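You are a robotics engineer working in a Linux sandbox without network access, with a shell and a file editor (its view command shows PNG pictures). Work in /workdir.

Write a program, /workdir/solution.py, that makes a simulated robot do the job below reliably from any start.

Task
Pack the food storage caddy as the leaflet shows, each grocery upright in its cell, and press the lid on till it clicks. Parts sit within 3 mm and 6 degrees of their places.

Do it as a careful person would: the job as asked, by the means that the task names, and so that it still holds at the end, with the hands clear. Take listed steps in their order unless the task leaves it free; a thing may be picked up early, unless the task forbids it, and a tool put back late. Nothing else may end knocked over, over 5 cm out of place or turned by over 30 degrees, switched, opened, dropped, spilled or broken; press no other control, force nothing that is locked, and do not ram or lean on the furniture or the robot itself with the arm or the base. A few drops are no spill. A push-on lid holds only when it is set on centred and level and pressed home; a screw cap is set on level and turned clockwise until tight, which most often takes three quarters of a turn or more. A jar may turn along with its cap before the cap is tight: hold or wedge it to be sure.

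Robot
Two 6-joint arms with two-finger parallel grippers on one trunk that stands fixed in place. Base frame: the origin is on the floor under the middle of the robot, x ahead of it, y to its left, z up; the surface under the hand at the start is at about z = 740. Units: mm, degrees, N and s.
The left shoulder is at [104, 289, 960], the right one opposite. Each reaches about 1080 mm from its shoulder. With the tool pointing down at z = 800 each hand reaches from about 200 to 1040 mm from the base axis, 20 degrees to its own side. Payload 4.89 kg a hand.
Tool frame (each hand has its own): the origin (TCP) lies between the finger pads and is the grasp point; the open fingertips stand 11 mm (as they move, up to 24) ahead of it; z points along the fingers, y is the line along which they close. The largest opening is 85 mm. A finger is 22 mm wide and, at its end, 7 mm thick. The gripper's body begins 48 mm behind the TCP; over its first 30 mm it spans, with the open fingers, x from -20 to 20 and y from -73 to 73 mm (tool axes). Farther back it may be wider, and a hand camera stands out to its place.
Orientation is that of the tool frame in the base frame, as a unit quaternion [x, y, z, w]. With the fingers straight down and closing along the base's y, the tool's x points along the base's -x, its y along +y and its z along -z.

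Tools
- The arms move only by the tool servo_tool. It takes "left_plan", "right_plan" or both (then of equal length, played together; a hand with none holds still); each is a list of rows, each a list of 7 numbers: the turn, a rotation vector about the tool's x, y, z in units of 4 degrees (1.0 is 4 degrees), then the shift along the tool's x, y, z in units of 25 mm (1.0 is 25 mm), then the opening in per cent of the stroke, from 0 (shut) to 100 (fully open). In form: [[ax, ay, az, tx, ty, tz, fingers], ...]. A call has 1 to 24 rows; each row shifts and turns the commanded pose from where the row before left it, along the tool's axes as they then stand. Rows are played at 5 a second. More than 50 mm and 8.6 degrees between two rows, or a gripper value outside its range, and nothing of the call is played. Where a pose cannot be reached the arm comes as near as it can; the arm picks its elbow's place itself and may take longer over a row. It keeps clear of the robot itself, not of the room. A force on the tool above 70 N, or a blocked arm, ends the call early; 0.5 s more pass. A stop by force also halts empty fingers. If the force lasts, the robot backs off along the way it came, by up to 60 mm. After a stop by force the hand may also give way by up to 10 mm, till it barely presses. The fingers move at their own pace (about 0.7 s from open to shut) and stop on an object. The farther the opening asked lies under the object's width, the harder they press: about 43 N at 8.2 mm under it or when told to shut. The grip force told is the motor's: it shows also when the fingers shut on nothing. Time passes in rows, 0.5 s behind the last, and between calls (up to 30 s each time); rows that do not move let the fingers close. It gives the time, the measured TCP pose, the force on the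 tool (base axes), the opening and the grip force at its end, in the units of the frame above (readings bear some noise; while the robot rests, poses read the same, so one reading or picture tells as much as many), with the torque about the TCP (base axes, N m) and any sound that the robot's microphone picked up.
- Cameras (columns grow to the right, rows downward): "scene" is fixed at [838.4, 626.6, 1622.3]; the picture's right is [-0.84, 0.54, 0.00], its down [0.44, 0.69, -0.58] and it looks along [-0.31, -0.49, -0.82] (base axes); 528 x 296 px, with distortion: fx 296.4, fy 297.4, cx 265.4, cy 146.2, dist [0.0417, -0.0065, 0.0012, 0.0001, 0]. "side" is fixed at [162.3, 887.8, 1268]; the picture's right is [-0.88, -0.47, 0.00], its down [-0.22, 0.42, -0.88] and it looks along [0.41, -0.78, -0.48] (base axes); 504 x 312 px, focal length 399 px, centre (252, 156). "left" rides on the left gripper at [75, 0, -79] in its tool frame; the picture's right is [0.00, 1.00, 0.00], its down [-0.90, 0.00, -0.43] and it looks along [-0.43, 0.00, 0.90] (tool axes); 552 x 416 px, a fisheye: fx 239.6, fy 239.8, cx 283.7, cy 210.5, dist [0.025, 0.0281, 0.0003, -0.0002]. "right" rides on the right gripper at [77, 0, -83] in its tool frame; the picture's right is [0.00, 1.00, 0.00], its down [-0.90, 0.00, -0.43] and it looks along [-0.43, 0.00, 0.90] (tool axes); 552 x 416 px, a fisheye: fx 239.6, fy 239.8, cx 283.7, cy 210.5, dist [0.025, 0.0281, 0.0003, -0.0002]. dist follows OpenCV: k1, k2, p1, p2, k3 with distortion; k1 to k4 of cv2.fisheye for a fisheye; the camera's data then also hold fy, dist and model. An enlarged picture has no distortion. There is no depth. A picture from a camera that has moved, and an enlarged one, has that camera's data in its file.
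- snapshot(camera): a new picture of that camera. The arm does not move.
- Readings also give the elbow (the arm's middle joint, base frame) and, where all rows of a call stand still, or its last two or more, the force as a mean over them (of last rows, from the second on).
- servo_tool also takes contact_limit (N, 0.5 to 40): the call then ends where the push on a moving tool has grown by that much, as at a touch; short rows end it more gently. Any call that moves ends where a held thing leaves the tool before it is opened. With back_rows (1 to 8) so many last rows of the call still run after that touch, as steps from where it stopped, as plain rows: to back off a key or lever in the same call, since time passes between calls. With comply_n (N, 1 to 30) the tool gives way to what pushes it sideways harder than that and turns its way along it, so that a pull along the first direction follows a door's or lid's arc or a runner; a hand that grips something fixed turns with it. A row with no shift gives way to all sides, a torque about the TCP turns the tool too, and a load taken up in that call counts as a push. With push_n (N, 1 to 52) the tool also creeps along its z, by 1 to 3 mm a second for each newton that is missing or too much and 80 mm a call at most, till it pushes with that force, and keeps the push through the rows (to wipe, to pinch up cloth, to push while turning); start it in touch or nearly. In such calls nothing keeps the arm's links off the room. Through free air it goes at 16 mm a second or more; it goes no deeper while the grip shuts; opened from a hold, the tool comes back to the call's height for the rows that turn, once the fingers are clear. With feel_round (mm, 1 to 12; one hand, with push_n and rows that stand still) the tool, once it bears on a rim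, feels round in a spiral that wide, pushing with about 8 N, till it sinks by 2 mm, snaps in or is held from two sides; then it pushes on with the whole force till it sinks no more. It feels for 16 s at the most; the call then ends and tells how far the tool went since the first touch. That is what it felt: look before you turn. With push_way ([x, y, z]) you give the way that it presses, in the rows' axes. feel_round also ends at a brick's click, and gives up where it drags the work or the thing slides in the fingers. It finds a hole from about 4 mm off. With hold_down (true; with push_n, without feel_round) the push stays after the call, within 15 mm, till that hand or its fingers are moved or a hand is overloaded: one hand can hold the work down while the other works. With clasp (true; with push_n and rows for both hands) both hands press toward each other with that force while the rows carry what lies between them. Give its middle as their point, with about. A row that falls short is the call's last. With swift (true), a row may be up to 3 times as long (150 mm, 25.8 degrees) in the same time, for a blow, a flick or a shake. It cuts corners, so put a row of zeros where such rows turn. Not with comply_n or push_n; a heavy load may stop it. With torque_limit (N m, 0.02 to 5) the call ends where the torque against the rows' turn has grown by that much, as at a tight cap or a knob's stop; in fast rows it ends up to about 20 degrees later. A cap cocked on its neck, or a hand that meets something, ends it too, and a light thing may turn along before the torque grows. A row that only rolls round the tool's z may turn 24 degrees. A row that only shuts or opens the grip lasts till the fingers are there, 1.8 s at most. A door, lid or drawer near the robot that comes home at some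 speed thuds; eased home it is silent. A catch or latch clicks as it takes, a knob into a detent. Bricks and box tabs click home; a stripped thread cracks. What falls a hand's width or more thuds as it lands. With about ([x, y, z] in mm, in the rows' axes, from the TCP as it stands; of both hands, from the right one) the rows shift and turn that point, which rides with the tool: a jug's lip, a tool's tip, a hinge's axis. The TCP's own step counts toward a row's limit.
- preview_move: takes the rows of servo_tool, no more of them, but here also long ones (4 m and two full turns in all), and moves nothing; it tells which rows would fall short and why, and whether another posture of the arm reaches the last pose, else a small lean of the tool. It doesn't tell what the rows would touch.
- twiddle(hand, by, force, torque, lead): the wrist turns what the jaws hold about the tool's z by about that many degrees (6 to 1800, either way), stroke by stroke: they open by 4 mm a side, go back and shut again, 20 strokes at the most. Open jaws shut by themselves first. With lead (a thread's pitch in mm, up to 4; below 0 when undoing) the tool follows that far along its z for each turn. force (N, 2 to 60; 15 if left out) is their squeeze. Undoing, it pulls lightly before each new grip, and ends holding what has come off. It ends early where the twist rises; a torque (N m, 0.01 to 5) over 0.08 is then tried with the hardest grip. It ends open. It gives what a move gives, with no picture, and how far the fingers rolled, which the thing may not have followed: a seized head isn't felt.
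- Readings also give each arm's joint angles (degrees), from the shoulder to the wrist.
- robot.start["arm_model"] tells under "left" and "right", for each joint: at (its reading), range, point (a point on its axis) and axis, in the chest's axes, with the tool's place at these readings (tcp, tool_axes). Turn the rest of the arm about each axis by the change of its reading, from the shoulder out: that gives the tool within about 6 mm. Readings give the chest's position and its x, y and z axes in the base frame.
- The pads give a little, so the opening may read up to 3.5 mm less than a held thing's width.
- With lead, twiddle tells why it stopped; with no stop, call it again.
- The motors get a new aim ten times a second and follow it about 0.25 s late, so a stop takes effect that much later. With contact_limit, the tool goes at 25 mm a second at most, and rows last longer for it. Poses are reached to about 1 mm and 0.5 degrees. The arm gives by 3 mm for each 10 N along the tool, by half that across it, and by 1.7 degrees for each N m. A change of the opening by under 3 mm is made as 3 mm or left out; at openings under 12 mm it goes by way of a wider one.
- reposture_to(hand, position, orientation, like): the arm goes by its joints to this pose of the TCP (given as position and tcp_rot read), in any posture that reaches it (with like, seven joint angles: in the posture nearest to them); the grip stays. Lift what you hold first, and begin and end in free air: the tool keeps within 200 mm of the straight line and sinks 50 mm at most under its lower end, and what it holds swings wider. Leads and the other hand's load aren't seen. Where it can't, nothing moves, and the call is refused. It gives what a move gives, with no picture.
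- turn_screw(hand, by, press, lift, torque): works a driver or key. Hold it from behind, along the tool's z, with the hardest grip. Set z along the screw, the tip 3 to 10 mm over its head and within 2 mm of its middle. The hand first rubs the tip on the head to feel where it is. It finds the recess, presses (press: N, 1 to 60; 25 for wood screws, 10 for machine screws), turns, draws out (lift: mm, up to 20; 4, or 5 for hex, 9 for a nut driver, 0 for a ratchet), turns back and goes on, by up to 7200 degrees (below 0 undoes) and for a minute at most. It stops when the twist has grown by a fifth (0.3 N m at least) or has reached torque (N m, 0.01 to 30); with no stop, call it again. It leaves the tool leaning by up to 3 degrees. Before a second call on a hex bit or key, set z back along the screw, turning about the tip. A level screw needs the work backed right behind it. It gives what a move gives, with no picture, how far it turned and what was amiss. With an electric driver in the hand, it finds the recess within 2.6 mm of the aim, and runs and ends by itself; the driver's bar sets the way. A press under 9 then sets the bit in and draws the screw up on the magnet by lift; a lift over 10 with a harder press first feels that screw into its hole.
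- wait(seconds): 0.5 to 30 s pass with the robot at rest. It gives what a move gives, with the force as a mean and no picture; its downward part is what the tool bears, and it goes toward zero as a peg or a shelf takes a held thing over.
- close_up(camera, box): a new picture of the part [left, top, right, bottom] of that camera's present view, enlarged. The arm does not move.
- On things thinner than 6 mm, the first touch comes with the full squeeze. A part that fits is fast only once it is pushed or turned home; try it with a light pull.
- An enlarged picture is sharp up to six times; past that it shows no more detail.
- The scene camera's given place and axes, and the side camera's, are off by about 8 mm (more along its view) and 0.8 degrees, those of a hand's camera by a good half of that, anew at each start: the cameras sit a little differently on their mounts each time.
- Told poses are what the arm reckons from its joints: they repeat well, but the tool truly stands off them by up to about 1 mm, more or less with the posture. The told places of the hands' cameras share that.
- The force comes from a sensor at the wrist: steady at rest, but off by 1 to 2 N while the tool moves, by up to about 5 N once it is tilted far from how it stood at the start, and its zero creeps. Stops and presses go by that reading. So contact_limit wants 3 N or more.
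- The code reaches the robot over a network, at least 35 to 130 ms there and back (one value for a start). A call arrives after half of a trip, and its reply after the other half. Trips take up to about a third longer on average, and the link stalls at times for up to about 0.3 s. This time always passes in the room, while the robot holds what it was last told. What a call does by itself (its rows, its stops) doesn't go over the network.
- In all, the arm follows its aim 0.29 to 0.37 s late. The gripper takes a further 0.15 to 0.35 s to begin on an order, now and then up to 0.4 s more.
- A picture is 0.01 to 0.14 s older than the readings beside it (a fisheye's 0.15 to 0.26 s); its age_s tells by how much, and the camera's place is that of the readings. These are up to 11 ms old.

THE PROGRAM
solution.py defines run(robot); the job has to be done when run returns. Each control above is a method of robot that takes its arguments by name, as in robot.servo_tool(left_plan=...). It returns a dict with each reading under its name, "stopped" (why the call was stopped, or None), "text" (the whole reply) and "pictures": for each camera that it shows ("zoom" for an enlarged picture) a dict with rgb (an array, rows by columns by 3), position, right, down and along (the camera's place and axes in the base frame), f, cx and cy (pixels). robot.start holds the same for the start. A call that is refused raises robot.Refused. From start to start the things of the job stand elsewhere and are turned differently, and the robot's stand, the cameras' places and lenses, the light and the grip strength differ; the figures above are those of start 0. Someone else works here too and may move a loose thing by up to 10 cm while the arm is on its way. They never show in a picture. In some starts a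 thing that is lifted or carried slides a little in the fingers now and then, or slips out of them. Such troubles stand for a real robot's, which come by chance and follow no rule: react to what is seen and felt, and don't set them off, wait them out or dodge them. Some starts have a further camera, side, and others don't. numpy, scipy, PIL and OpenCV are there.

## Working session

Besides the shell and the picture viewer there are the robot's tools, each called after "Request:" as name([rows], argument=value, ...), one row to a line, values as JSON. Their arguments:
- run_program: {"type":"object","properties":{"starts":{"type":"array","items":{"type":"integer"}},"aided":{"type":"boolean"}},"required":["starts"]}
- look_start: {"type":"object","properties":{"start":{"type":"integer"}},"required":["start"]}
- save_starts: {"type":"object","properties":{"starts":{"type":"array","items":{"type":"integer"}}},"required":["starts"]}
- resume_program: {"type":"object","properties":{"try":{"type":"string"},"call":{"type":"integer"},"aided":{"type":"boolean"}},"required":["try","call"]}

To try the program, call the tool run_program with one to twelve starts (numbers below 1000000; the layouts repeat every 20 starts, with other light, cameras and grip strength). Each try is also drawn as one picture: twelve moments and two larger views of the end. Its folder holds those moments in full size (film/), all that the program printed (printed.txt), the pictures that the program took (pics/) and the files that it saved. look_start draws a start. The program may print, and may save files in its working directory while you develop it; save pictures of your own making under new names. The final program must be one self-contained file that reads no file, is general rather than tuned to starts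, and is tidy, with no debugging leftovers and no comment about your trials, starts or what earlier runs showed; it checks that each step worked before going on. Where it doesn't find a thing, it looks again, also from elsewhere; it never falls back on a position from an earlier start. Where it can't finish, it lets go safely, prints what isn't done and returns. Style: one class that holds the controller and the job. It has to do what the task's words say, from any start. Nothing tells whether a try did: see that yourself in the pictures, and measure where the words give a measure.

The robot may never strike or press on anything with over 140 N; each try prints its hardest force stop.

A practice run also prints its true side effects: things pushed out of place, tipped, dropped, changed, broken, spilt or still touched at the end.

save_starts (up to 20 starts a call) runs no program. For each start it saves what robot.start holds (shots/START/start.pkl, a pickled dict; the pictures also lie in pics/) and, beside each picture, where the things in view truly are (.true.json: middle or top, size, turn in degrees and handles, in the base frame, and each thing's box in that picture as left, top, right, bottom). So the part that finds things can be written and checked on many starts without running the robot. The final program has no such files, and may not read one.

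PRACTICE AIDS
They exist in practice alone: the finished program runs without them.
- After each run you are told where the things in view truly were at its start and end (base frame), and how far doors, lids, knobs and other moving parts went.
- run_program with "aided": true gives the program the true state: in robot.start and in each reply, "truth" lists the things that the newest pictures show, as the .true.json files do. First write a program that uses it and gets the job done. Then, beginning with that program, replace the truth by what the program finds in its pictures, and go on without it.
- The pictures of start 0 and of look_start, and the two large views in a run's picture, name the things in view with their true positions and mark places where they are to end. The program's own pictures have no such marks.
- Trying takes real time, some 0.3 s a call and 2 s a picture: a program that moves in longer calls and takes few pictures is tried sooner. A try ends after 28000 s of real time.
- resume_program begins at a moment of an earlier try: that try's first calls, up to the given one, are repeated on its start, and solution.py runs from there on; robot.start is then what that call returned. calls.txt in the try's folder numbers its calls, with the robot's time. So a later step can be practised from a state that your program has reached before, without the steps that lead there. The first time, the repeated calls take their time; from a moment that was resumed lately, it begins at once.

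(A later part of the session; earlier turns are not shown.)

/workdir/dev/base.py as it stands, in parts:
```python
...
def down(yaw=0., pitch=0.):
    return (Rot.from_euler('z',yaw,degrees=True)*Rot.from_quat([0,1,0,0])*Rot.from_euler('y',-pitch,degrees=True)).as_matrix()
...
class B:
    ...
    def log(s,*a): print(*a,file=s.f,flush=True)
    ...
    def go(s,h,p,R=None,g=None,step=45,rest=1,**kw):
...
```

```bash
cd /workdir; for d in runs/006_start*; do echo $d; cat $d/log.txt; done; cat solution.py | tail -50
```

```text
runs/006_start1
right -> [ 450. -560. 1100.] err [ 0.1 -0.1  0.8] [-0.11  0.    0.  ] F [0.0, 0.2, 0.3] T [-0.03, 0.02, 0.0] w 85.1 0.0 None t 3.0 
left -> [ 614.94  190.08 1061.55] err [-0.14 -0.38 -0.45] [ 0.    0.   -0.11] F [-0.2, 0.1, 0.4] T [-0.05, -0.05, -0.01] w 85.1 0.0 None t 5.0 
left -> [646.23 200.36 974.82] err [ 0.17  0.14 -0.22] [ 0.09 -0.07  0.05] F [0.0, -0.5, -0.1] T [0.05, -0.02, -0.01] w 85.1 0.2 None t 8.2 
left -> [691.32 161.03 929.67] err [ 0.18 -0.13  0.23] [-0.   -0.06  0.11] F [-0.7, 0.4, -0.3] T [-0.09, -0.12, -0.03] w 85.1 0.0 None t 10.6 
left -> [739.24 190.   957.47] err [0.26 0.3  0.33] [ 0.05  0.07 -0.22] F [-2.0, 0.6, -1.8] T [-0.09, -0.19, 0.01] w 85.1 0.1 None t 13.0 
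left -> [691.36 218.92 929.67] err [0.64 0.48 0.33] [-0.22  0.24 -0.03] F [-1.1, -0.3, -0.9] T [0.01, -0.17, 0.01] w 85.1 0.1 None t 15.4 
left -> [646.23 179.64 974.82] err [-0.03  0.76 -0.22] [ 0.07 -0.09  0.11] F [0.1, -0.2, 0.0] T [0.02, 0.02, 0.0] w 85.1 0.0 None t 17.7 
left -> [559.33 190.   956.88] err [ 0.47  0.6  -0.08] [-0.02  0.19 -0.11] F [1.7, -0.4, 2.0] T [0.06, 0.34, 0.04] w 85.1 0.1 None t 21.1 
left -> [ 470.    0. 1060.] err [ 0.4  0.2 -0.1] [ 0.12  0.04 -0.22] F [-0.3, 0.9, 0.1] T [-0.16, -0.05, -0.02] w 85.1 0.1 None t 23.7 
left -> [ 760.   40. 1060.] err [ 0.5  0.8 -0.3] [-0.09 -0.02  0.04] F [-0.5, -0.9, -0.6] T [0.1, -0.07, 0.0] w 85.1 0.1 None t 26.6 
left -> [ 820.  200. 1060.] err [ -7.2 -17.8  -0.8] [ 1.37 -1.3  -6.87] F [-1.7, -0.4, -0.5] T [0.02, -0.23, -0.04] w 85.1 0.0 None t 29.2 
left -> [ 790.  340. 1060.] err [-24.9 -23.1  -0.4] [-0.93  0.22 -7.31] F [0.3, -0.3, 0.6] T [0.01, 0.03, 0.0] w 85.1 0.0 None t 32.4 
left -> [ 480.  350. 1060.] err [-23.8 -60.7  -7.6] [-0.46 -0.75 -7.04] F [0.4, -0.4, 0.5] T [0.04, 0.04, 0.0] w 85.1 0.1 None t 35.1 
calib7 left [ 0.02 -1.62  5.65  0.04 -0.04  0.05] (959, 830, 0.26, array([0.12, 0.1 , 0.33, 0.01, 0.02, 0.05]))
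calib left [ 0.14 -1.5   4.8   0.02 -0.01 -0.09] (2725, 2426, 0.267, array([0.08, 0.07, 0.14, 0.01, 0.01, 0.01]))
left -> [ 450.  560. 1100.] err [-50.2 -66.9  -6. ] [-0.46 -1.03 -7.  ] F [0.2, -0.6, 0.2] T [0.07, 0.01, -0.01] w 85.1 0.0 None t 40.8 
right -> [ 605.06 -188.61 1062.19] err [-0.06  0.11  0.01] [0. 0. 0.] F [-0.1, -0.1, 0.6] T [0.0, -0.05, 0.01] w 85.1 0.0 None t 43.8 
right -> [ 637.44 -179.21  975.43] err [-0.24  0.21  0.47] [ 0.13  0.19 -0.2 ] F [-0.4, 0.1, 0.3] T [0.0, -0.06, 0.02] w 85.1 0.2 None t 47.0 
right -> [ 682.15 -218.    930.26] err [-0.55 -0.3   0.84] [-0.15  0.23  0.09] F [-1.2, 1.4, -0.2] T [-0.2, -0.13, 0.07] w 85.1 0.1 None t 49.3 
right -> [ 729.51 -188.71  958.03] err [-0.31  0.21  0.97] [-0.36 -0.04  0.04] F [-1.3, 1.0, -0.3] T [-0.16, -0.11, 0.1] w 85.1 0.1 None t 51.7 
right -> [ 680.72 -159.97  930.26] err [-0.02  0.17  0.84] [-0.21  0.23 -0.14] F [-0.1, 0.3, 0.4] T [-0.04, 0.0, 0.04] w 85.1 0.1 None t 54.0 
right -> [ 635.02 -199.91  975.43] err [-0.42 -0.09  0.67] [-0.19 -0.13 -0.05] F [0.2, 0.4, 0.0] T [-0.05, 0.03, 0.0] w 85.1 0.1 None t 56.4 
right -> [ 549.13 -188.71  957.46] err [ 0.07 -0.29  0.64] [ 0.04 -0.04  0.23] F [1.3, -1.4, 1.4] T [0.21, 0.17, 0.04] w 85.1 0.0 None t 59.8 
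right -> [ 470.    0. 1060.] err [0.  0.4 1.3] [0.11 0.04 0.  ] F [-0.3, 0.3, 0.1] T [-0.06, -0.04, 0.01] w 85.1 0.0 None t 62.4 
right -> [ 760.  -40. 1060.] err [ 0.5 -0.1  0.4] [ 0.37  0.22 -0.18] F [-0.7, 0.5, 0.3] T [-0.09, -0.1, 0.02] w 85.1 0.0 None t 65.3 
right -> [ 820. -200. 1060.] err [-8.1 20.  -0.2] [-1.33 -1.3   7.46] F [-0.7, 1.3, -0.6] T [-0.19, -0.04, 0.06] w 85.1 0.0 None t 68.1 
right -> [ 790. -340. 1060.] err [-26.5  25.3   0.4] [ 0.86 -0.1   7.72] F [-0.4, 0.2, 0.2] T [-0.05, -0.05, 0.0] w 85.1 0.1 None t 71.2 
right -> [ 480. -350. 1060.] err [-25.5  65.4  -6.8] [ 0.66 -0.69  7.52] F [0.0, 0.4, -0.2] T [-0.05, 0.0, -0.01] w 85.1 0.0 None t 74.0 
calib7 right [-2.08 -2.06  8.84  0.28 -0.01  0.28] (692, 523, 0.224, array([0.14, 0.16, 0.32, 0.02, 0.02, 0.04]))
calib right [-2.   -2.25  8.57  0.24  0.01  0.15] (1924, 1552, 0.248, array([0.09, 0.09, 0.17, 0.01, 0.01, 0.01]))
right -> [ 450. -560. 1100.] err [-53.3  72.4  -5. ] [ 0.8  -1.26  7.45] F [0.0, 0.3, -0.1] T [-0.05, 0.0, -0.01] w 85.1 0.1 None t 79.1 
runs/006_start10
right -> [ 450. -560. 1100.] err [ 0.2  0.3 -0.4] [-0.11  0.    0.  ] F [0.2, 0.4, 0.2] T [-0.06, 0.05, 0.01] w 85.2 0.1 None t 2.7 
left -> [ 614.83  189.67 1061.73] err [-0.43 -0.07  0.07] [0. 0. 0.] F [0.1, 0.2, 0.1] T [-0.03, 0.01, 0.01] w 85.2 0.0 None t 4.8 
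left -> [645.92 200.43 974.98] err [-0.22  0.77  0.42] [ 0.12 -0.23 -0.11] F [0.0, -0.2, 0.3] T [0.02, -0.01, 0.01] w 85.2 0.1 None t 7.8 
left -> [691.08 160.95 929.87] err [-0.28  0.15  0.83] [ 0.06  0.05 -0.13] F [0.3, 0.1, -0.6] T [-0.02, 0.03, 0.0] w 85.2 0.1 None t 10.0 
left -> [739.16 189.74 957.7 ] err [-0.06  0.26  0.7 ] [ 0.05  0.07 -0.22] F [1.0, 0.4, -0.2] T [-0.07, 0.15, 0.02] w 85.2 0.0 None t 12.2 
left -> [691.35 218.67 929.87] err [-1.25  0.33  0.53] [ 0.02 -0.06 -0.22] F [0.8, 0.5, 0.2] T [-0.06, 0.12, 0.01] w 85.2 0.0 None t 14.4 
left -> [646.42 179.39 974.98] err [-0.12  0.11  0.32] [ 0.13 -0.19 -0.05] F [0.1, 0.3, -0.2] T [-0.05, 0.02, -0.01] w 85.2 0.0 None t 16.6 
left -> [559.11 189.74 956.98] err [-0.51  0.26  0.52] [-0.13  0.08 -0.09] F [-0.5, -0.7, 0.6] T [0.1, -0.05, 0.04] w 85.2 0.0 None t 19.7 
left -> [ 470.    0. 1060.] err [-0.2  0.7  0.9] [ 0.   -0.07 -0.11] F [0.3, 0.8, -0.5] T [-0.12, 0.05, 0.02] w 85.2 0.1 None t 22.1 
left -> [ 760.   40. 1060.] err [0.1 0.3 0.4] [ 0.01  0.03 -0.06] F [0.3, 0.3, 0.7] T [-0.06, 0.04, 0.01] w 85.2 0.1 None t 24.9 
left -> [ 820.  200. 1060.] err [ -7.9 -17.6  -0.1] [ 1.5  -1.19 -6.97] F [0.8, 0.5, 0.5] T [-0.05, 0.07, 0.02] w 85.2 0.0 None t 27.3 
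left -> [ 790.  340. 1060.] err [-25.5 -22.8  -0.2] [-0.7   0.35 -7.39] F [0.0, 0.1, -0.5] T [-0.02, -0.01, 0.0] w 85.2 0.1 None t 30.4 
left -> [ 480.  350. 1060.] err [-24.4 -60.8  -6.6] [-0.49 -0.86 -6.93] F [0.0, 0.0, -0.1] T [0.0, 0.0, 0.01] w 85.2 0.1 None t 33.0 
calib7 left [-2.05  1.25 14.44 -0.13 -0.12 -0.08] (1134, 1010, 0.221, array([0.13, 0.11, 0.29, 0.01, 0.02, 0.03]))
calib left [-1.74  1.36 13.89 -0.15 -0.15 -0.03] (3196, 2829, 0.236, array([0.07, 0.07, 0.16, 0.01, 0.01, 0.01]))
left -> [ 450.  560. 1100.] err [-50.7 -67.3  -5.6] [-0.69 -1.38 -6.99] F [0.0, -0.1, 0.0] T [0.01, 0.0, -0.01] w 85.2 0.1 None t 39.3 
right -> [ 605.74 -191.17 1062.1 ] err [ 0.16  0.37 -0.3 ] [0. 0. 0.] F [0.3, -0.1, 0.5] T [0.01, 0.02, 0.02] w 85.2 0.1 None t 42.4 
right -> [ 635.47 -180.72  975.36] err [-0.07  0.52  0.44] [0.23 0.12 0.21] F [0.0, 0.5, 0.7] T [-0.08, 0.0, 0.02] w 85.2 0.1 None t 45.3 
right -> [ 681.43 -220.3   930.  ] err [-0.63  0.4   0.1 ] [-0.09  0.08  0.21] F [-0.6, 0.0, 0.7] T [0.01, -0.08, 0.02] w 85.2 0.1 None t 47.5 
right -> [ 730.16 -191.09  957.65] err [0.04 1.09 0.65] [-0.14  0.07  0.09] F [-1.5, -0.9, 1.6] T [0.19, -0.25, -0.02] w 85.2 0.1 None t 49.7 
right -> [ 682.64 -161.43  930.  ] err [-0.04  0.53  0.6 ] [-0.17  0.13 -0.14] F [-0.1, -0.3, 1.4] T [0.11, -0.05, 0.0] w 85.2 0.1 None t 51.9 
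right -> [ 637.51 -200.02  975.36] err [0.19 0.72 0.24] [ 0.09  0.07 -0.21] F [-0.2, 0.2, 0.5] T [-0.03, -0.02, 0.0] w 85.2 0.1 None t 54.0 
right -> [ 549.85 -191.09  957.65] err [0.15 0.49 0.95] [-0.09  0.08  0.13] F [1.8, 1.1, -0.2] T [-0.18, 0.2, -0.05] w 85.2 0.0 None t 57.2 
right -> [ 470.    0. 1060.] err [0.  0.1 0.3] [0.   0.04 0.  ] F [-0.3, 0.2, 0.7] T [-0.01, -0.04, 0.01] w 85.2 0.1 None t 59.6 
right -> [ 760.  -40. 1060.] err [0.5 0.4 0.2] [ 0.27  0.28 -0.03] F [0.0, 0.3, 0.3] T [-0.05, -0.01, 0.01] w 85.2 0.1 None t 62.4 
right -> [ 820. -200. 1060.] err [-7.8 19.9 -0.6] [-1.56 -1.3   7.43] F [-0.4, -0.1, 0.6] T [0.05, -0.05, 0.01] w 85.2 0.0 None t 64.9 
right -> [ 790. -340. 1060.] err [-26.8  24.3   0.3] [ 0.96 -0.03  7.56] F [0.3, 0.0, 0.3] T [0.0, 0.04, 0.0] w 85.2 0.0 None t 67.9 
right -> [ 480. -350. 1060.] err [-25.1  65.3  -7.1] [ 0.49 -0.97  7.63] F [0.2, 0.1, 0.7] T [0.01, 0.03, 0.0] w 85.2 0.1 None t 70.5 
calib7 right [ 6.79 -4.4  -9.45  0.11 -0.23  0.09] (815, 691, 0.244, array([0.12, 0.14, 0.42, 0.02, 0.02, 0.04]))
calib right [ 6.88 -4.6  -9.6   0.07 -0.25  0.09] (1739, 1430, 0.254, array([0.08, 0.09, 0.19, 0.01, 0.01, 0.01]))
right -> [ 450. -560. 1100.] err [-53.3  71.7  -5.7] [ 0.34 -1.49  7.57] F [0.5, 0.2, 1.0] T [-0.03, 0.07, 0.0] w 85.2 0.0 None t 75.5 
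runs/006_start11
right -> [ 450. -560. 1100.] err [-0.2 -0.2 -0.1] [-0.11  0.    0.  ] F [0.1, -0.5, -1.2] T [0.09, 0.02, -0.02] w 85.2 0.1 None t 2.1 
left -> [ 612.62  189.92 1066.28] err [-0.52 -0.02 -0.18] [ 0.   -0.11  0.11] F [0.2, -0.3, -0.6] T [0.05, 0.0, -0.02] w 85.2 0.1 None t 3.6 
left -> [645.41 202.52 979.55] err [-0.01 -0.32  0.55] [-0.16 -0.03 -0.11] F [-0.2, 0.0, 0.4] T [0.0, -0.03, 0.0] w 85.2 0.1 None t 6.6 
left -> [690.52 161.62 934.84] err [-0.02 -0.02  0.16] [-0.08  0.09  0.1 ] F [0.0, -0.3, 0.2] T [0.02, -0.01, -0.02] w 85.2 0.0 None t 8.8 
left -> [739.16 189.97 962.74] err [0.04 0.13 0.36] [ 0.02 -0.04 -0.11] F [-0.7, -0.1, 0.0] T [0.01, -0.12, 0.0] w 85.2 0.0 None t 11.0 
left -> [690.53 218.37 934.84] err [0.07 0.13 0.86] [-0.06  0.05  0.13] F [0.2, 0.5, 0.5] T [-0.05, 0.01, 0.03] w 85.2 0.0 None t 13.2 
left -> [645.47 177.46 979.55] err [-0.47  0.34  0.45] [-0.03 -0.16 -0.21] F [0.4, -0.1, -0.2] T [0.01, 0.07, -0.01] w 85.2 0.0 None t 15.4 
left -> [555.54 189.97 960.55] err [-0.14 -0.17  0.55] [-0.02 -0.15 -0.11] F [0.5, -0.2, 0.1] T [0.08, 0.09, 0.02] w 85.2 0.0 None t 18.6 
left -> [ 470.    0. 1060.] err [-0.1 -0.5  1.1] [ 0.01 -0.19 -0.23] F [0.3, 0.3, -0.4] T [-0.03, 0.05, 0.01] w 85.2 0.0 None t 21.0 
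left -> [ 760.   40. 1060.] err [-0.3  0.   0.1] [-0.25  0.02 -0.07] F [0.0, 0.4, 0.2] T [-0.05, 0.0, 0.01] w 85.2 0.0 None t 23.8 
left -> [ 820.  200. 1060.] err [ -8.2 -19.7  -0.2] [ 1.54 -1.3  -7.31] F [0.0, -0.2, 0.3] T [0.02, -0.02, -0.01] w 85.2 0.0 None t 26.2 
left -> [ 790.  340. 1060.] err [-27.1 -25.3   0.4] [-0.98  0.13 -7.72] F [0.5, -0.6, -0.6] T [0.11, 0.07, -0.01] w 85.2 0.0 None t 29.2 
left -> [ 480.  350. 1060.] err [-25.4 -65.6  -7.2] [-0.32 -0.78 -7.62] F [0.6, -0.1, -0.2] T [0.03, 0.09, 0.01] w 85.2 0.1 None t 31.8 
calib7 left [  5.64  -3.24 -15.86  -0.34  -0.27  -0.  ] (621, 505, 0.251, array([0.18, 0.17, 0.44, 0.02, 0.02, 0.04]))
calib left [  5.86  -2.98 -16.42  -0.37  -0.24  -0.23] (1697, 1384, 0.316, array([0.11, 0.13, 0.2 , 0.01, 0.01, 0.01]))
left -> [ 450.  560. 1100.] err [-53.9 -72.   -4.8] [-0.57 -1.49 -7.68] F [0.4, -0.3, -0.4] T [0.06, 0.06, 0.0] w 85.2 0.1 None t 41.2 
right -> [ 603.8  -189.25 1062.24] err [-0.3  -0.05 -0.64] [0. 0. 0.] F [0.3, -0.1, -1.1] T [0.01, 0.05, 0.0] w 85.2 0.1 None t 44.1 
right -> [ 636.6  -178.3   975.51] err [-0.2  -0.7   0.09] [ 0.2   0.28 -0.36] F [0.1, 1.0, -0.5] T [-0.13, 0.01, -0.01] w 85.2 0.0 None t 47.1 
right -> [ 681.07 -217.75  930.63] err [-0.47 -0.45 -0.03] [-0.19  0.12  0.09] F [-0.5, 0.7, -0.9] T [-0.07, -0.05, 0.02] w 85.2 0.2 None t 49.3 
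right -> [ 728.51 -189.2   958.58] err [-0.41  0.3   0.02] [ 0.02  0.18 -0.11] F [1.6, -1.1, -1.6] T [0.15, 0.3, -0.05] w 85.2 0.2 None t 51.5 
right -> [ 680.12 -160.9   930.63] err [-0.22 -0.3   0.27] [ 0.15  0.23 -0.09] F [0.8, -0.2, -0.5] T [0.02, 0.13, -0.04] w 85.2 0.1 None t 53.7 
right -> [ 635.09 -201.15  975.51] err [-0.69 -0.05 -0.11] [-0.09 -0.07 -0.05] F [0.8, -0.3, -1.2] T [0.04, 0.13, -0.02] w 85.2 0.2 None t 55.9 
right -> [ 548.03 -189.2   957.15] err [-0.03  0.1  -0.05] [0.02 0.19 0.11] F [-0.3, 0.8, -0.1] T [-0.1, -0.04, -0.07] w 85.2 0.0 None t 59.1 
right -> [ 470.    0. 1060.] err [-0.1 -0.8  0.4] [-0.12  0.04  0.22] F [0.6, 0.8, -0.4] T [-0.11, 0.09, 0.0] w 85.2 0.0 None t 61.5 
right -> [ 760.  -40. 1060.] err [ 0.  -0.7 -0.4] [-0.01  0.03  0.06] F [-0.2, 0.2, -0.7] T [-0.01, -0.02, 0.0] w 85.2 0.1 None t 64.3 
right -> [ 820. -200. 1060.] err [-7.9 18.2 -0.5] [-1.17 -1.42  7.13] F [1.2, 0.1, -1.7] T [-0.01, 0.24, 0.01] w 85.2 0.0 None t 66.7 
right -> [ 790. -340. 1060.] err [-25.4  22.7  -0.2] [ 0.62 -0.13  7.29] F [1.2, 1.0, -1.0] T [-0.14, 0.19, -0.03] w 85.2 0.1 None t 69.7 
right -> [ 480. -350. 1060.] err [-24.2  60.4  -7.1] [ 0.52 -0.97  6.93] F [0.3, 0.2, -0.5] T [-0.03, 0.05, 0.01] w 85.2 0.0 None t 72.3 
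calib7 right [ 0.69  2.27 -6.42 -0.34  0.35  0.08] (1081, 939, 0.182, array([0.12, 0.11, 0.31, 0.01, 0.02, 0.03]))
calib right [ 1.06  2.5  -6.72 -0.37  0.37 -0.07] (2855, 2460, 0.257, array([0.07, 0.07, 0.16, 0.01, 0.01, 0.01]))
right -> [ 450. -560. 1100.] err [-50.7  66.3  -5.5] [ 0.57 -1.38  6.88] F [1.1, 1.3, -1.2] T [-0.19, 0.16, -0.02] w 85.2 0.1 None t 79.2 
runs/006_start14
right -> [ 450. -560. 1100.] err [0.3 0.3 0. ] [-0.11  0.    0.  ] F [0.5, 0.7, 0.2] T [-0.1, 0.07, 0.0] w 85.3 0.1 None t 2.4 
left -> [ 615.22  190.06 1061.86] err [-0.22 -0.16  0.34] [-0.11  0.    0.  ] F [-0.6, -0.1, 0.4] T [0.0, -0.08, -0.01] w 85.3 0.0 None t 4.1 
left -> [646.3  200.27 975.08] err [ 0.5  -0.17  0.82] [0.23 0.12 0.05] F [-0.4, 0.1, 0.7] T [-0.03, -0.07, 0.01] w 85.3 0.1 None t 7.2 
left -> [691.43 161.02 929.9 ] err [-0.03  0.18  0.3 ] [0.16 0.12 0.25] F [-0.2, 0.4, 0.4] T [-0.08, -0.03, 0.03] w 85.3 0.0 None t 9.4 
left -> [739.46 190.04 957.67] err [0.04 0.76 0.43] [0.   0.07 0.  ] F [0.2, 0.1, 0.2] T [-0.04, 0.0, 0.03] w 85.3 0.1 None t 11.8 
left -> [691.41 219.02 929.9 ] err [-0.21  0.48  0.9 ] [-0.05  0.16 -0.23] F [-0.8, 0.0, 1.0] T [0.02, -0.14, 0.03] w 85.3 0.2 None t 14.1 
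left -> [646.23 179.76 975.08] err [-0.03 -0.06  0.12] [0.03 0.16 0.11] F [0.1, 0.2, 1.0] T [-0.05, 0.01, 0.0] w 85.3 0.1 None t 16.4 
left -> [559.34 190.04 957.17] err [ 0.56 -0.04  0.03] [ 0.07 -0.04 -0.25] F [0.4, -0.5, 0.7] T [0.07, 0.09, 0.0] w 85.3 0.0 None t 19.6 
left -> [ 470.    0. 1060.] err [ 0.2 -0.1  0.9] [ 0.    0.16 -0.11] F [0.0, 0.2, 0.9] T [-0.03, -0.01, 0.0] w 85.3 0.0 None t 22.1 
left -> [ 760.   40. 1060.] err [ 0.5 -0.5  0.3] [-0.3   0.12 -0.07] F [-0.1, -0.1, 0.5] T [0.02, -0.01, 0.0] w 85.3 0.0 None t 25.0 
left -> [ 820.  200. 1060.] err [ -8.1 -19.8  -0.8] [ 1.47 -1.3  -7.67] F [-0.1, 0.2, 0.8] T [-0.02, -0.04, 0.02] w 85.3 0.0 None t 27.5 
left -> [ 790.  340. 1060.] err [-26.7 -25.2   0.1] [-0.67  0.18 -7.45] F [-0.2, 0.4, 0.1] T [-0.07, -0.04, 0.0] w 85.3 0.0 None t 30.5 
left -> [ 480.  350. 1060.] err [-25.2 -65.3  -7.2] [-0.32 -0.78 -7.73] F [0.6, 0.2, 0.9] T [-0.03, 0.07, 0.01] w 85.3 0.1 None t 33.2 
calib7 left [ 3.03 -0.87 -3.11  0.19  0.1  -0.44] (1359, 1208, 0.253, array([0.12, 0.1 , 0.25, 0.01, 0.02, 0.03]))
calib left [ 3.08 -0.56 -3.48  0.21  0.18 -0.74] (3300, 2838, 0.3, array([0.07, 0.07, 0.13, 0.01, 0.01, 0.01]))
left -> [ 450.  560. 1100.] err [-52.5 -71.8  -5.7] [-0.69 -1.38 -7.68] F [-0.3, -0.1, 0.4] T [0.01, -0.04, 0.0] w 85.3 0.2 None t 43.0 
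right -> [ 605.96 -190.19 1062.09] err [0.04 0.59 0.41] [0.   0.11 0.  ] F [0.4, -0.7, 0.2] T [0.09, 0.04, 0.0] w 85.3 0.0 None t 45.9 
right -> [ 636.36 -180.56  975.33] err [0.44 0.16 0.27] [0.13 0.19 0.21] F [0.2, 0.3, 0.4] T [-0.05, 0.02, 0.01] w 85.3 0.1 None t 49.0 
< truncated lines 116-230 >
... -0.5] T [0.02, -0.04, -0.01] w 85.2 0.0 None t 11.4 
left -> [691.29 219.03 929.8 ] err [-0.59 -0.03  0.7 ] [0.13 0.22 0.05] F [0.6, -0.5, -0.2] T [0.09, 0.07, -0.03] w 85.2 0.1 None t 13.6 
left -> [646.11 179.72 974.96] err [-0.41  0.48  0.44] [-0.04  0.25 -0.21] F [0.1, -0.4, -0.3] T [0.07, 0.01, 0.0] w 85.2 0.1 None t 15.8 
left -> [559.31 190.14 957.04] err [-0.11  0.46  0.56] [ 0.09 -0.15 -0.13] F [0.2, 0.0, -0.4] T [-0.01, 0.02, 0.03] w 85.2 0.1 None t 19.1 
left -> [ 470.    0. 1060.] err [0.3 0.2 1.1] [-0.    0.16  0.11] F [0.1, -0.2, -0.5] T [0.02, 0.03, 0.0] w 85.2 0.0 None t 21.5 
left -> [ 760.   40. 1060.] err [ 0.7  0.2 -0.3] [-0.36  0.22 -0.07] F [0.1, 0.1, -0.4] T [-0.03, 0.01, 0.0] w 85.2 0.1 None t 24.3 
left -> [ 820.  200. 1060.] err [ -8.1 -19.5  -0.2] [ 1.43 -1.3  -7.33] F [-0.1, -0.3, -0.1] T [0.07, -0.03, -0.02] w 85.2 0.1 None t 26.7 
left -> [ 790.  340. 1060.] err [-26.6 -24.7   0.3] [-0.91  0.22 -7.72] F [0.4, -0.3, -0.3] T [0.07, 0.04, -0.01] w 85.2 0.1 None t 29.7 
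left -> [ 480.  350. 1060.] err [-25.  -64.7  -6.9] [-0.48 -0.86 -7.29] F [-0.1, -0.4, -0.2] T [0.07, -0.03, 0.0] w 85.2 0.1 None t 32.3 
calib7 left [ 2.97 -0.29  2.07  0.07 -0.01 -0.01] (1420, 1245, 0.289, array([0.11, 0.09, 0.28, 0.01, 0.02, 0.04]))
calib left [ 2.89 -0.02  0.11  0.03  0.   -0.02] (3503, 3057, 0.348, array([0.08, 0.07, 0.15, 0.01, 0.01, 0.01]))
left -> [ 450.  560. 1100.] err [-53.  -70.7  -5.7] [-0.34 -1.38 -7.45] F [0.3, -0.6, -0.4] T [0.11, 0.02, -0.01] w 85.2 0.2 None t 39.3 
right -> [ 606.25 -190.19 1062.39] err [ 0.35  1.19 -0.29] [0. 0. 0.] F [-0.2, -0.2, 0.6] T [0.03, -0.03, 0.0] w 85.2 0.2 None t 42.2 
right -> [ 636.46 -180.83  975.63] err [ 1.24  1.03 -0.03] [ 0.13  0.19 -0.2 ] F [-0.1, 0.1, 0.7] T [0.0, -0.01, -0.01] w 85.2 0.0 None t 45.2 
right -> [ 682.31 -219.86  930.14] err [0.59 0.66 0.06] [-0.32  0.05 -0.04] F [0.5, -0.4, 1.1] T [0.03, 0.03, -0.01] w 85.2 0.1 None t 47.5 
right -> [ 730.67 -190.19  957.7 ] err [ 0.53  0.39 -0.6 ] [-0.25  0.07  0.06] F [0.4, -0.7, 1.2] T [0.11, -0.05, -0.05] w 85.2 0.1 None t 49.7 
right -> [ 682.53 -160.46  930.14] err [ 0.77  0.26 -0.14] [-0.06  0.05  0.13] F [0.1, -0.3, 1.0] T [0.1, -0.05, -0.02] w 85.2 0.0 None t 51.9 
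right -> [ 636.82 -199.3   975.63] err [ 0.58 -0.1  -0.33] [0.19 0.13 0.11] F [-0.7, 0.3, 0.8] T [-0.04, -0.09, 0.0] w 85.2 0.0 None t 54.2 
right -> [ 550.18 -190.19  958.05] err [ 0.82 -0.01  0.35] [-0.09 -0.15  0.13] F [-1.5, 1.2, 0.4] T [-0.14, -0.16, -0.08] w 85.2 0.1 None t 57.4 
right -> [ 470.    0. 1060.] err [1.  0.3 0.1] [-0.01 -0.07  0.34] F [0.1, -0.2, 0.3] T [0.03, 0.0, 0.0] w 85.2 0.0 None t 59.8 
right -> [ 760.  -40. 1060.] err [ 1.1  0.1 -0.3] [0.11 0.23 0.06] F [0.2, 0.7, 0.4] T [-0.13, 0.03, 0.01] w 85.2 0.0 None t 62.6 
right -> [ 820. -200. 1060.] err [-7.  19.8 -0.7] [-1.46 -1.53  7.56] F [0.4, -0.7, 0.8] T [0.09, 0.01, -0.02] w 85.2 0.1 None t 65.0 
right -> [ 790. -340. 1060.] err [-26.1  25.1  -0.8] [0.68 0.35 7.81] F [-0.2, 0.0, 0.5] T [0.03, -0.02, 0.0] w 85.2 0.1 None t 68.0 
right -> [ 480. -350. 1060.] err [-24.7  65.2  -7.9] [ 0.57 -0.83  7.63] F [-0.2, -0.2, 0.9] T [0.04, -0.03, 0.0] w 85.2 0.1 None t 70.7 
calib7 right [-1.82  2.41  0.19  0.2  -0.3  -0.23] (1071, 869, 0.224, array([0.12, 0.13, 0.27, 0.02, 0.02, 0.03]))
calib right [-1.61  1.97  0.64  0.13 -0.28 -0.28] (2952, 2445, 0.321, array([0.08, 0.08, 0.14, 0.01, 0.01, 0.01]))
right -> [ 450. -560. 1100.] err [-53.   72.4  -7.2] [ 0.57 -1.15  7.45] F [-0.5, 0.1, 0.2] T [0.01, -0.05, 0.0] w 85.2 0.1 None t 77.5 
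runs/006_start6
right -> [ 450. -560. 1100.] err [-0.6  0.3  0.2] [ 0.   -0.11  0.  ] F [-0.2, 0.0, 0.0] T [-0.01, -0.02, -0.02] w 85.2 0.1 None t 2.7 
left -> [ 613.72  189.46 1061.59] err [-0.42 -0.26 -0.09] [ 0.   -0.11  0.  ] F [-0.3, 0.4, 0.2] T [-0.04, -0.01, 0.0] w 85.2 0.1 None t 4.4 
left -> [645.48 201.18 974.91] err [-0.18 -0.28  0.49] [-0.03  0.16  0.05] F [-0.2, 0.4, 0.6] T [-0.06, -0.03, 0.0] w 85.2 0.1 None t 7.3 
left -> [690.41 161.25 930.03] err [-0.51 -0.05  0.27] [-0.1  -0.02 -0.01] F [-0.6, 1.0, 0.6] T [-0.13, -0.09, 0.03] w 85.2 0.1 None t 9.4 
left -> [738.36 189.58 958.  ] err [-0.06  0.42  0.  ] [ 0.02 -0.04 -0.11] F [0.3, 0.2, 0.6] T [0.03, 0.01, 0.02] w 85.2 0.1 None t 11.5 
left -> [690.84 218.14 930.03] err [-0.64  0.46  0.47] [0.21 0.02 0.02] F [0.8, -0.5, 0.1] T [0.13, 0.1, -0.01] w 85.2 0.0 None t 13.6 
left -> [646.28 178.53 974.91] err [0.32 0.27 0.09] [0.25 0.04 0.11] F [-0.1, 0.2, -0.3] T [-0.02, 0.0, -0.02] w 85.2 0.0 None t 15.7 
left -> [558.33 189.58 956.62] err [ 0.27  0.12 -0.12] [ 0.23 -0.04 -0.04] F [0.2, -0.3, -0.2] T [0.04, 0.05, -0.01] w 85.2 0.0 None t 18.8 
left -> [ 470.    0. 1060.] err [0.  0.  0.4] [-0.11 -0.07 -0.  ] F [0.2, 0.3, 0.0] T [0.0, 0.05, -0.01] w 85.2 0.0 None t 21.1 
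left -> [ 760.   40. 1060.] err [ 0.  -0.1  0.1] [0.19 0.15 0.31] F [-0.1, -0.2, 0.3] T [0.05, -0.01, 0.0] w 85.2 0.1 None t 23.9 
left -> [ 820.  200. 1060.] err [ -8.2 -17.7  -0.4] [ 1.27 -1.19 -7.  ] F [0.3, 0.4, 0.3] T [-0.02, 0.01, 0.01] w 85.2 0.1 None t 26.2 
left -> [ 790.  340. 1060.] err [-25.3 -23.2   0.1] [-0.69  0.18 -7.04] F [-0.1, 0.5, 0.2] T [-0.06, 0.0, -0.02] w 85.2 0.1 None t 29.1 
left -> [ 480.  350. 1060.] err [-24.2 -61.3  -7.1] [-0.23 -0.81 -7.17] F [0.1, 0.2, 0.1] T [0.0, 0.04, -0.02] w 85.2 0.0 None t 31.6 
calib7 left [-0.32  5.14 -0.99  0.14 -0.08 -0.41] (824, 712, 0.252, array([0.13, 0.13, 0.36, 0.01, 0.02, 0.03]))
calib left [-0.71  5.7  -1.51  0.11  0.01 -0.55] (2022, 1722, 0.286, array([0.1 , 0.1 , 0.21, 0.01, 0.01, 0.01]))
left -> [ 450.  560. 1100.] err [-50.3 -67.4  -6.3] [-0.57 -1.26 -6.88] F [0.1, -0.2, 0.2] T [0.03, 0.0, -0.02] w 85.2 0.0 None t 38.4 
right -> [ 604.82 -190.07 1061.88] err [-0.42 -0.03 -0.58] [0. 0. 0.] F [-0.1, -0.3, -0.2] T [0.03, -0.01, 0.01] w 85.2 0.2 None t 41.2 
right -> [ 636.21 -179.66  975.18] err [ 0.39 -0.44  0.82] [ 0.13  0.19 -0.04] F [0.0, -0.3, 0.7] T [0.01, -0.01, -0.01] w 85.2 0.1 None t 44.3 
right -> [ 681.47 -219.06  930.02] err [-0.07 -0.84  0.48] [-0.24  0.01  0.19] F [-0.5, -0.5, 0.4] T [0.03, -0.07, -0.04] w 85.2 0.1 None t 46.4 
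right -> [ 729.41 -190.03  957.8 ] err [-0.21 -0.37  0.3 ] [-0.14 -0.04  0.09] F [-1.1, 0.4, 0.6] T [-0.1, -0.2, 0.04] w 85.2 0.0 None t 48.5 
right -> [ 681.49 -160.97  930.02] err [ 0.51 -0.33  0.88] [-0.03  0.05 -0.12] F [-0.3, 0.4, 0.4] T [-0.04, -0.09, 0.03] w 85.2 0.1 None t 50.6 
right -> [ 636.26 -200.36  975.18] err [-0.16 -0.44  0.72] [-0.09 -0.07 -0.05] F [0.1, 0.0, -0.1] T [-0.02, 0.0, 0.0] w 85.2 0.1 None t 52.7 
right -> [ 549.22 -190.03  957.23] err [-0.02 -0.17  0.77] [ 0.   -0.04  0.  ] F [0.2, -0.2, -0.3] T [0.04, 0.01, 0.0] w 85.2 0.0 None t 55.8 
right -> [ 470.    0. 1060.] err [-0.1 -0.1  0. ] [ 0.21 -0.19  0.35] F [0.0, -0.3, 0.0] T [0.06, -0.01, -0.01] w 85.2 0.1 None t 58.1 
right -> [ 760.  -40. 1060.] err [ 0.4 -0.4 -0.1] [0.24 0.02 0.23] F [0.2, -0.1, 0.2] T [0.01, 0.01, 0.04] w 85.2 0.0 None t 60.8 
right -> [ 820. -200. 1060.] err [-8.  18.2  0. ] [-1.4  -1.19  7.1 ] F [-0.5, 0.0, 0.4] T [-0.03, -0.09, 0.01] w 85.2 0.1 None t 63.1 
right -> [ 790. -340. 1060.] err [-25.3  22.8   0.1] [0.81 0.41 7.14] F [0.1, 0.0, 0.3] T [-0.01, 0.01, 0.02] w 85.2 0.1 None t 66.0 
right -> [ 480. -350. 1060.] err [-24.1  61.1  -7. ] [ 0.56 -0.72  7.16] F [0.0, -0.3, 0.3] T [0.06, -0.01, 0.0] w 85.2 0.2 None t 68.5 
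calib7 right [ 3.72 -5.14  3.97  0.17 -0.08  0.22] (746, 594, 0.254, array([0.14, 0.15, 0.35, 0.02, 0.02, 0.04]))
calib right [ 4.41 -4.52  4.07  0.21 -0.17  0.33] (2339, 1941, 0.339, array([0.09, 0.1 , 0.2 , 0.01, 0.01, 0.01]))
right -> [ 450. -560. 1100.] err [-50.3  66.5  -5.3] [ 0.34 -1.26  7.  ] F [0.2, -0.1, -0.3] T [-0.02, 0.02, 0.01] w 85.2 0.1 None t 75.8 
runs/006_start7
right -> [ 450. -560. 1100.] err [-0.8  0.2 -0.2] [-0.11 -0.11  0.  ] F [0.3, 0.0, -0.5] T [0.0, 0.06, 0.03] w 85.0 0.1 None t 2.3 
left -> [ 615.03  190.55 1061.53] err [-0.23 -0.95  0.17] [0. 0. 0.] F [-1.1, -1.2, 0.3] T [0.19, -0.17, 0.01] w 85.0 0.1 None t 3.7 
left -> [646.75 200.52 974.78] err [-0.05 -0.42  0.82] [ 0.13  0.19 -0.11] F [-0.8, -0.1, 0.0] T [0.02, -0.13, 0.0] w 85.0 0.1 None t 6.6 
left -> [691.64 161.5  929.63] err [-0.14 -1.    0.47] [-0.2   0.   -0.06] F [-0.9, 0.5, 0.5] T [-0.08, -0.15, 0.0] w 85.0 0.0 None t 8.7 
left -> [739.25 190.54 957.43] err [0.15 0.16 0.57] [ 0.02 -0.04 -0.11] F [-0.4, 0.2, 0.0] T [-0.01, -0.08, 0.01] w 85.0 0.1 None t 10.8 
left -> [691.02 219.38 929.63] err [-0.42  0.02  0.97] [0.14 0.23 0.01] F [-0.3, -0.6, 0.0] T [0.12, -0.05, -0.03] w 85.0 0.1 None t 12.9 
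left -> [645.73 179.85 974.78] err [-0.33 -0.25  1.22] [0.   0.   0.11] F [-0.6, 0.0, 0.0] T [0.03, -0.1, -0.01] w 85.0 0.1 None t 14.9 
left -> [559.37 190.54 956.86] err [-0.27 -0.34  1.24] [-0.04 -0.28 -0.23] F [-1.0, -0.8, 0.7] T [0.12, -0.09, 0.02] w 85.0 0.1 None t 18.1 
left -> [ 470.    0. 1060.] err [-0.2  0.3  1.2] [ 0.12  0.16 -0.11] F [-0.4, -0.4, 0.3] T [0.06, -0.06, 0.01] w 85.0 0.0 None t 20.3 
left -> [ 760.   40. 1060.] err [ 0.4 -0.2  0.7] [-0.06  0.13  0.19] F [-0.4, -0.8, 0.1] T [0.13, -0.05, -0.03] w 85.0 0.1 None t 23.0 
left -> [ 820.  200. 1060.] err [ -8.  -20.4  -0.3] [ 1.57 -1.3  -7.54] F [-0.4, -0.2, 0.1] T [0.03, -0.08, 0.0] w 85.0 0.0 None t 25.3 
left -> [ 790.  340. 1060.] err [-26.6 -24.9   0.6] [-0.82  0.16 -7.71] F [-0.7, -0.3, -0.3] T [0.07, -0.1, 0.0] w 85.0 0.1 None t 28.2 
left -> [ 480.  350. 1060.] err [-25.9 -65.5  -6.9] [-0.54 -0.72 -7.63] F [-0.4, -0.4, -0.1] T [0.08, -0.06, -0.01] w 85.0 0.0 None t 30.7 
calib7 left [ 0.02  1.63 -0.78 -0.11 -0.12 -0.17] (707, 580, 0.241, array([0.18, 0.14, 0.34, 0.02, 0.03, 0.04]))
calib left [ 0.62  1.89 -2.05 -0.14 -0.18 -0.28] (1787, 1486, 0.304, array([0.1 , 0.1 , 0.17, 0.01, 0.01, 0.01]))
left -> [ 450.  560. 1100.] err [-53.6 -72.   -5.6] [-0.46 -1.49 -7.34] F [-0.4, -0.2, -0.4] T [0.06, -0.07, 0.02] w 85.0 0.0 None t 37.2 
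right -> [ 604.04 -190.97 1062.3 ] err [-0.44  0.17 -0.4 ] [ 0.    0.   -0.11] F [-0.2, 0.3, -0.4] T [-0.03, -0.03, -0.01] w 85.0 0.1 None t 40.0 
right -> [ 635.02 -179.07  975.56] err [-0.72  0.37  0.64] [0.   0.   0.05] F [0.1, 0.2, -0.8] T [-0.03, 0.0, 0.01] w 85.0 0.1 None t 42.9 
right -> [ 680.2  -219.28  930.63] err [-0.3   0.28 -0.13] [-0.18 -0.24  0.09] F [-0.2, 0.5, 0.0] T [-0.05, -0.03, 0.02] w 85.0 0.0 None t 45.0 
right -> [ 728.7  -190.94  958.55] err [-0.8   0.24 -0.15] [ 0.   -0.04  0.  ] F [0.6, -0.7, 0.4] T [0.08, 0.03, -0.01] w 85.0 0.0 None t 47.1 
right -> [ 681.27 -162.24  930.63] err [-0.67  0.14 -0.03] [-0.33  0.2  -0.05] F [1.1, -0.7, 0.1] T [0.12, 0.14, 0.0] w 85.0 0.1 None t 49.2 
right -> [ 636.79 -201.57  975.56] err [-0.59  0.37 -0.06] [-0.03 -0.16 -0.05] F [0.2, 0.1, -0.3] T [0.0, 0.03, 0.02] w 85.0 0.1 None t 51.2 
right -> [ 548.18 -190.94  957.26] err [-0.68  0.04  0.04] [-0.25 -0.04 -0.07] F [-0.4, 0.4, -1.1] T [-0.03, -0.08, -0.01] w 85.0 0.0 None t 54.4 
right -> [ 470.    0. 1060.] err [-0.7  0.4 -0.4] [ 0.11 -0.07  0.12] F [0.3, -0.2, 0.1] T [0.03, 0.03, 0.03] w 85.0 0.0 None t 56.6 
right -> [ 760.  -40. 1060.] err [-0.1 -0.5 -0.6] [0.24 0.02 0.23] F [-0.5, 0.0, -0.2] T [0.01, -0.07, 0.02] w 85.0 0.1 None t 59.3 
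right -> [ 820. -200. 1060.] err [-7.9 17.4 -0.9] [-1.19 -1.3   6.44] F [0.5, -0.4, 0.0] T [0.07, 0.06, 0.02] w 85.0 0.1 None t 61.6 
right -> [ 790. -340. 1060.] err [-23.9  21.   -1.1] [0.77 0.09 6.63] F [0.0, 0.3, -0.7] T [-0.03, -0.01, 0.02] w 85.0 0.0 None t 64.5 
right -> [ 480. -350. 1060.] err [-23.3  57.1  -7.3] [ 0.43 -0.64  6.93] F [0.3, 0.1, -0.1] T [0.0, 0.05, 0.0] w 85.0 0.1 None t 67.0 
calib7 right [-2.37 -1.37 -1.88 -0.54 -0.28 -0.09] (1407, 1228, 0.227, array([0.11, 0.09, 0.23, 0.01, 0.02, 0.03]))
calib right [-2.06 -1.04 -1.82 -0.55 -0.31 -0.09] (3712, 3269, 0.311, array([0.07, 0.06, 0.12, 0.01, 0.01, 0.01]))
right -> [ 450. -560. 1100.] err [-48.1  62.7  -6.1] [ 0.57 -1.38  6.65] F [0.0, 0.8, -0.7] T [-0.1, 0.01, 0.02] w 85.0 0.0 None t 74.2 
            if s.last['stopped']: break
        s.g[h]=g
        s.aim[h]=s.pose(h) if s.last['stopped'] else (p,R)
        q,Q=s.pose(h)
        s.log(h,'->',p,'err',q-p,rv(R.T@Q),'F',s.last[h+'_ft_force'],'T',s.last[h+'_ft_torque'],'w',s.last[h+'_gripper_width'],s.last[h+'_grasp_force'],s.last['stopped'],'t',s.last['clock'],s.last.get('sound',''))
        return s.last
    def cam_pose(s,h):
        p,R=s.pose(h); Rc=R@s.Rm[h]; return p+Rc@s.m[h][:3],Rc@rm(s.m[h][3:])
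    def snap(s,h,pts=None,tag=None,box=None):
        if pts is None and box is None: pic=s.r.snapshot(camera=h)['pictures'][h]
        else:
            if box is None:
                p,R=s.cam_pose(h); c=(np.array(pts,float)-p)@R; xy=c[:,:2]/c[:,2:]
                mid=(xy.max(0)+xy.min(0))/2; half=max((xy.max(0)-xy.min(0)).max()/2,0.19)
                want=np.r_[mid-half,mid+half]; F=s.fish[h]
                def miss(b):
                    r=camray(F,[[b[0],b[1]],[b[2],b[1]],[b[0],b[3]],[b[2],b[3]]]); q=r[:,:2]/r[:,2:]
                    return np.r_[q.min(0),q.max(0)]-want
                box=least_squares(miss,pix(F,np.c_[want.reshape(2,2),[1,1]]).ravel()).x
                box=np.clip(np.round(box),0,[552,416,552,416])
            pic=s.r.close_up(camera=h,box=[int(b) for b in box])['pictures']['zoom']
        v=mount(mkview(pic,s.pose(h)[0],h),s.m[h]); v.tag=tag; v.tool=s.pose(h); s.views.append(v); return v
    def view(s,h,target,dist,yaw,pitch,off=10):
        R=down(yaw,pitch); Rc=R@s.Rm[h]
        al=Rc@rm([off,0,0])@[0,0,1]
        s.go(h,np.array(target)-al*dist-Rc@s.m[h][:3],R,rest=2)
    def calibrate(s,h,c):
        vs=[]
        for yaw,pitch,d in[(0,0,330),(-70,0,330),(-35,-15,280),(0,-25,330),(35,-15,280),(70,0,330),(0,20,330),(0,0,420)]:
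            s.view(h,c,d,yaw,pitch); vs.append(s.snap(h,tag='cal'))
        m,info=calib(vs,s.m[h]); s.log('calib',h,m-s.m[h],info); s.m[h]=m
        for v in s.views:
            if v.hand==h: mount(v,m)
    def save(s,name='views'): pickle.dump([vars(v) for v in s.views],open(name+'.pkl','wb'))
def load(path): return [NS(**d) for d in pickle.load(open(path,'rb'))]
def ball(c,r): return [np.array(c)+r*np.array(d) for d in([1,0,0],[-1,0,0],[0,1,0],[0,-1,0],[0,0,1],[0,0,-1])]
def run(robot):
    b=B(robot)
    b.go('right',[450,-560,1100])
    for h,sg,c in(('left',1,[650,190,740]),('right',-1,[640,-190,740])):
        vs=[]
        for yaw,pitch,d in[(0,0,420),(-70,0,330),(-35,-15,290),(0,-25,330),(35,-15,290),(70,0,330),(0,20,330)]:
            b.view(h,c,d,yaw,pitch); vs.append(b.snap(h,tag='cal'))
        for x,y,yaw,pitch in[(470,0,0,-5),(760,40,60,-5),(820,200,0,-15),(790,340,-70,-5),(480,350,-30,-5)]:
            b.go(h,[x,y*sg,1060],down(yaw*sg,pitch),rest=2); vs.append(b.snap(h,tag='sur'))
        m,info=calib(vs[:7],b.m[h]); b.log('calib7',h,m-b.m[h],info)
        m,info=calib(vs,b.m[h]); b.log('calib',h,m-b.m[h],info); b.m[h]=m
        for v in vs: mount(v,m)
        b.go(h,[450,560*sg,1100],down())
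    b.save()
```

```bash
cd /workdir; ls runs/006_start1; sed -n 18,30p runs/006_start1/calls.txt | cut -c1-600; cat runs/006_start1/printed.txt | head
```

```text
calls.txt
film
film.png
log.txt
pics
printed.txt
solution.py
views.pkl
18 26.6 s servo_tool
19 26.8 s snapshot
20 29.2 s servo_tool
21 29.3 s snapshot
22 32.4 s servo_tool
23 32.5 s snapshot
24 35.1 s servo_tool
25 35.3 s snapshot
26 40.8 s servo_tool
27 43.8 s servo_tool
28 43.9 s snapshot
29 47.0 s servo_tool
30 47.1 s snapshot
```

```bash
cd /workdir; cat dev/base.py > solution.py; cat >> solution.py <<'EOF'
def run(robot):
    b=B(robot)
    b.go('right',[450,-560,1100])
    h='left'
    for x,y,yaw,pitch in[(470,0,0,-5),(760,40,60,-5),(820,200,0,-15),(790,340,-70,-5)]:
        r=b.go(h,[x,y,1060],down(yaw,pitch),rest=2)
        b.log(r['text']); b.log({k:v for k,v in r.items() if k not in('text','truth')and not k.startswith('right')})
EOF
```

```text
(no output)
```

Request:
run_program(starts=[1], aided=true)

```text
start 1: the program ran to its end; ended at 14 s after 5 calls; force stops 0; side effects: none; picture: runs/007_start1/film.png
truly, at the start (base frame, mm): storage caddy middle [529.0, 31.0, 770.0], turned -27.0 degrees; long partition middle [775.0, 336.0, 780.0], turned -71.0 degrees; short partition middle [742.0, 325.0, 780.0], turned -71.0 degrees; short partition middle [709.0, 314.0, 780.0], turned -71.0 degrees; tomato paste can middle [782.0, -53.0, 783.0], turned -156.0 degrees; tomato paste can middle [805.0, -177.0, 783.0], turned 112.0 degrees; saltine stack middle [595.0, -171.0, 783.0], turned -94.0 degrees; saltine stack middle [711.0, 91.0, 783.0], turned -174.0 degrees; salsa jar middle [902.0, -237.0, 780.0], turned 114.0 degrees; salsa jar middle [549.0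, -250.0, 780.0], turned -13.0 degrees; caddy lid middle [476.0, 326.0, 777.0], turned -27.0 degrees; medium sauce bottle middle [605.0, 493.0, 799.0], turned -115.0 degrees; price ticket middle [532.0, 497.0, 770.0], turned -90.0 degrees; hot sauce bottle middle [687.0, 493.0, 799.0], turned -105.0 degrees; partition block middle [741.0, 325.0, 748.0], turned -71.0 degrees; mild sauce bottle middle [605.0, 575.0, 799.0], turned -55.0 degrees
truly, at the end (base frame, mm): storage caddy middle [529.0, 31.0, 770.0], turned -27.0 degrees; long partition middle [775.0, 336.0, 780.0], turned -71.0 degrees; short partition middle [742.0, 325.0, 780.0], turned -71.0 degrees; short partition middle [709.0, 314.0, 780.0], turned -71.0 degrees; tomato paste can middle [782.0, -53.0, 783.0], turned -156.0 degrees; tomato paste can middle [805.0, -177.0, 783.0], turned 112.0 degrees; saltine stack middle [595.0, -171.0, 783.0], turned -94.0 degrees; saltine stack middle [711.0, 91.0, 783.0], turned -174.0 degrees; salsa jar middle [902.0, -237.0, 780.0], turned 114.0 degrees; salsa jar middle [549.0, -250.0, 780.0], turned -13.0 degrees; caddy lid middle [476.0, 326.0, 777.0], turned -27.0 degrees; partition block middle [741.0, 325.0, 748.0], turned -71.0 degrees; mild sauce bottle middle [769.0, 493.0, 799.0], turned -80.0 degrees; hot sauce bottle middle [687.0, 493.0, 799.0], turned -105.0 degrees; medium sauce bottle middle [605.0, 493.0, 799.0], turned -115.0 degrees; yellow mailer left outer wall middle [414.0, -555.0, 741.0], turned to 0.0 degrees (shut 90.0, open 0.0)
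truly, parts that move: yellow mailer left outer wall turns from 90 (shut) to 0 (open) degrees: 0 at the start, 0 to 0 on the way, 0 at the end; yellow mailer left wall top turns from 90 (shut) to 0 (open) degrees: 0 at the start, 0 to 0 on the way, 0 at the end; yellow mailer left back ear turns from 90 (shut) to 0 (open) degrees: 0 at the start, 0 to 0 on the way, 0 at the end; yellow mailer left inner wall turns from 90 (shut) to 0 (open) degrees: 0 at the start, 0 to 0 on the way, 0 at the end; yellow mailer left front ear turns from 90 (shut) to 0 (open) degrees: -0 at the start, -0 to -0 on the way, -0 at the end
```

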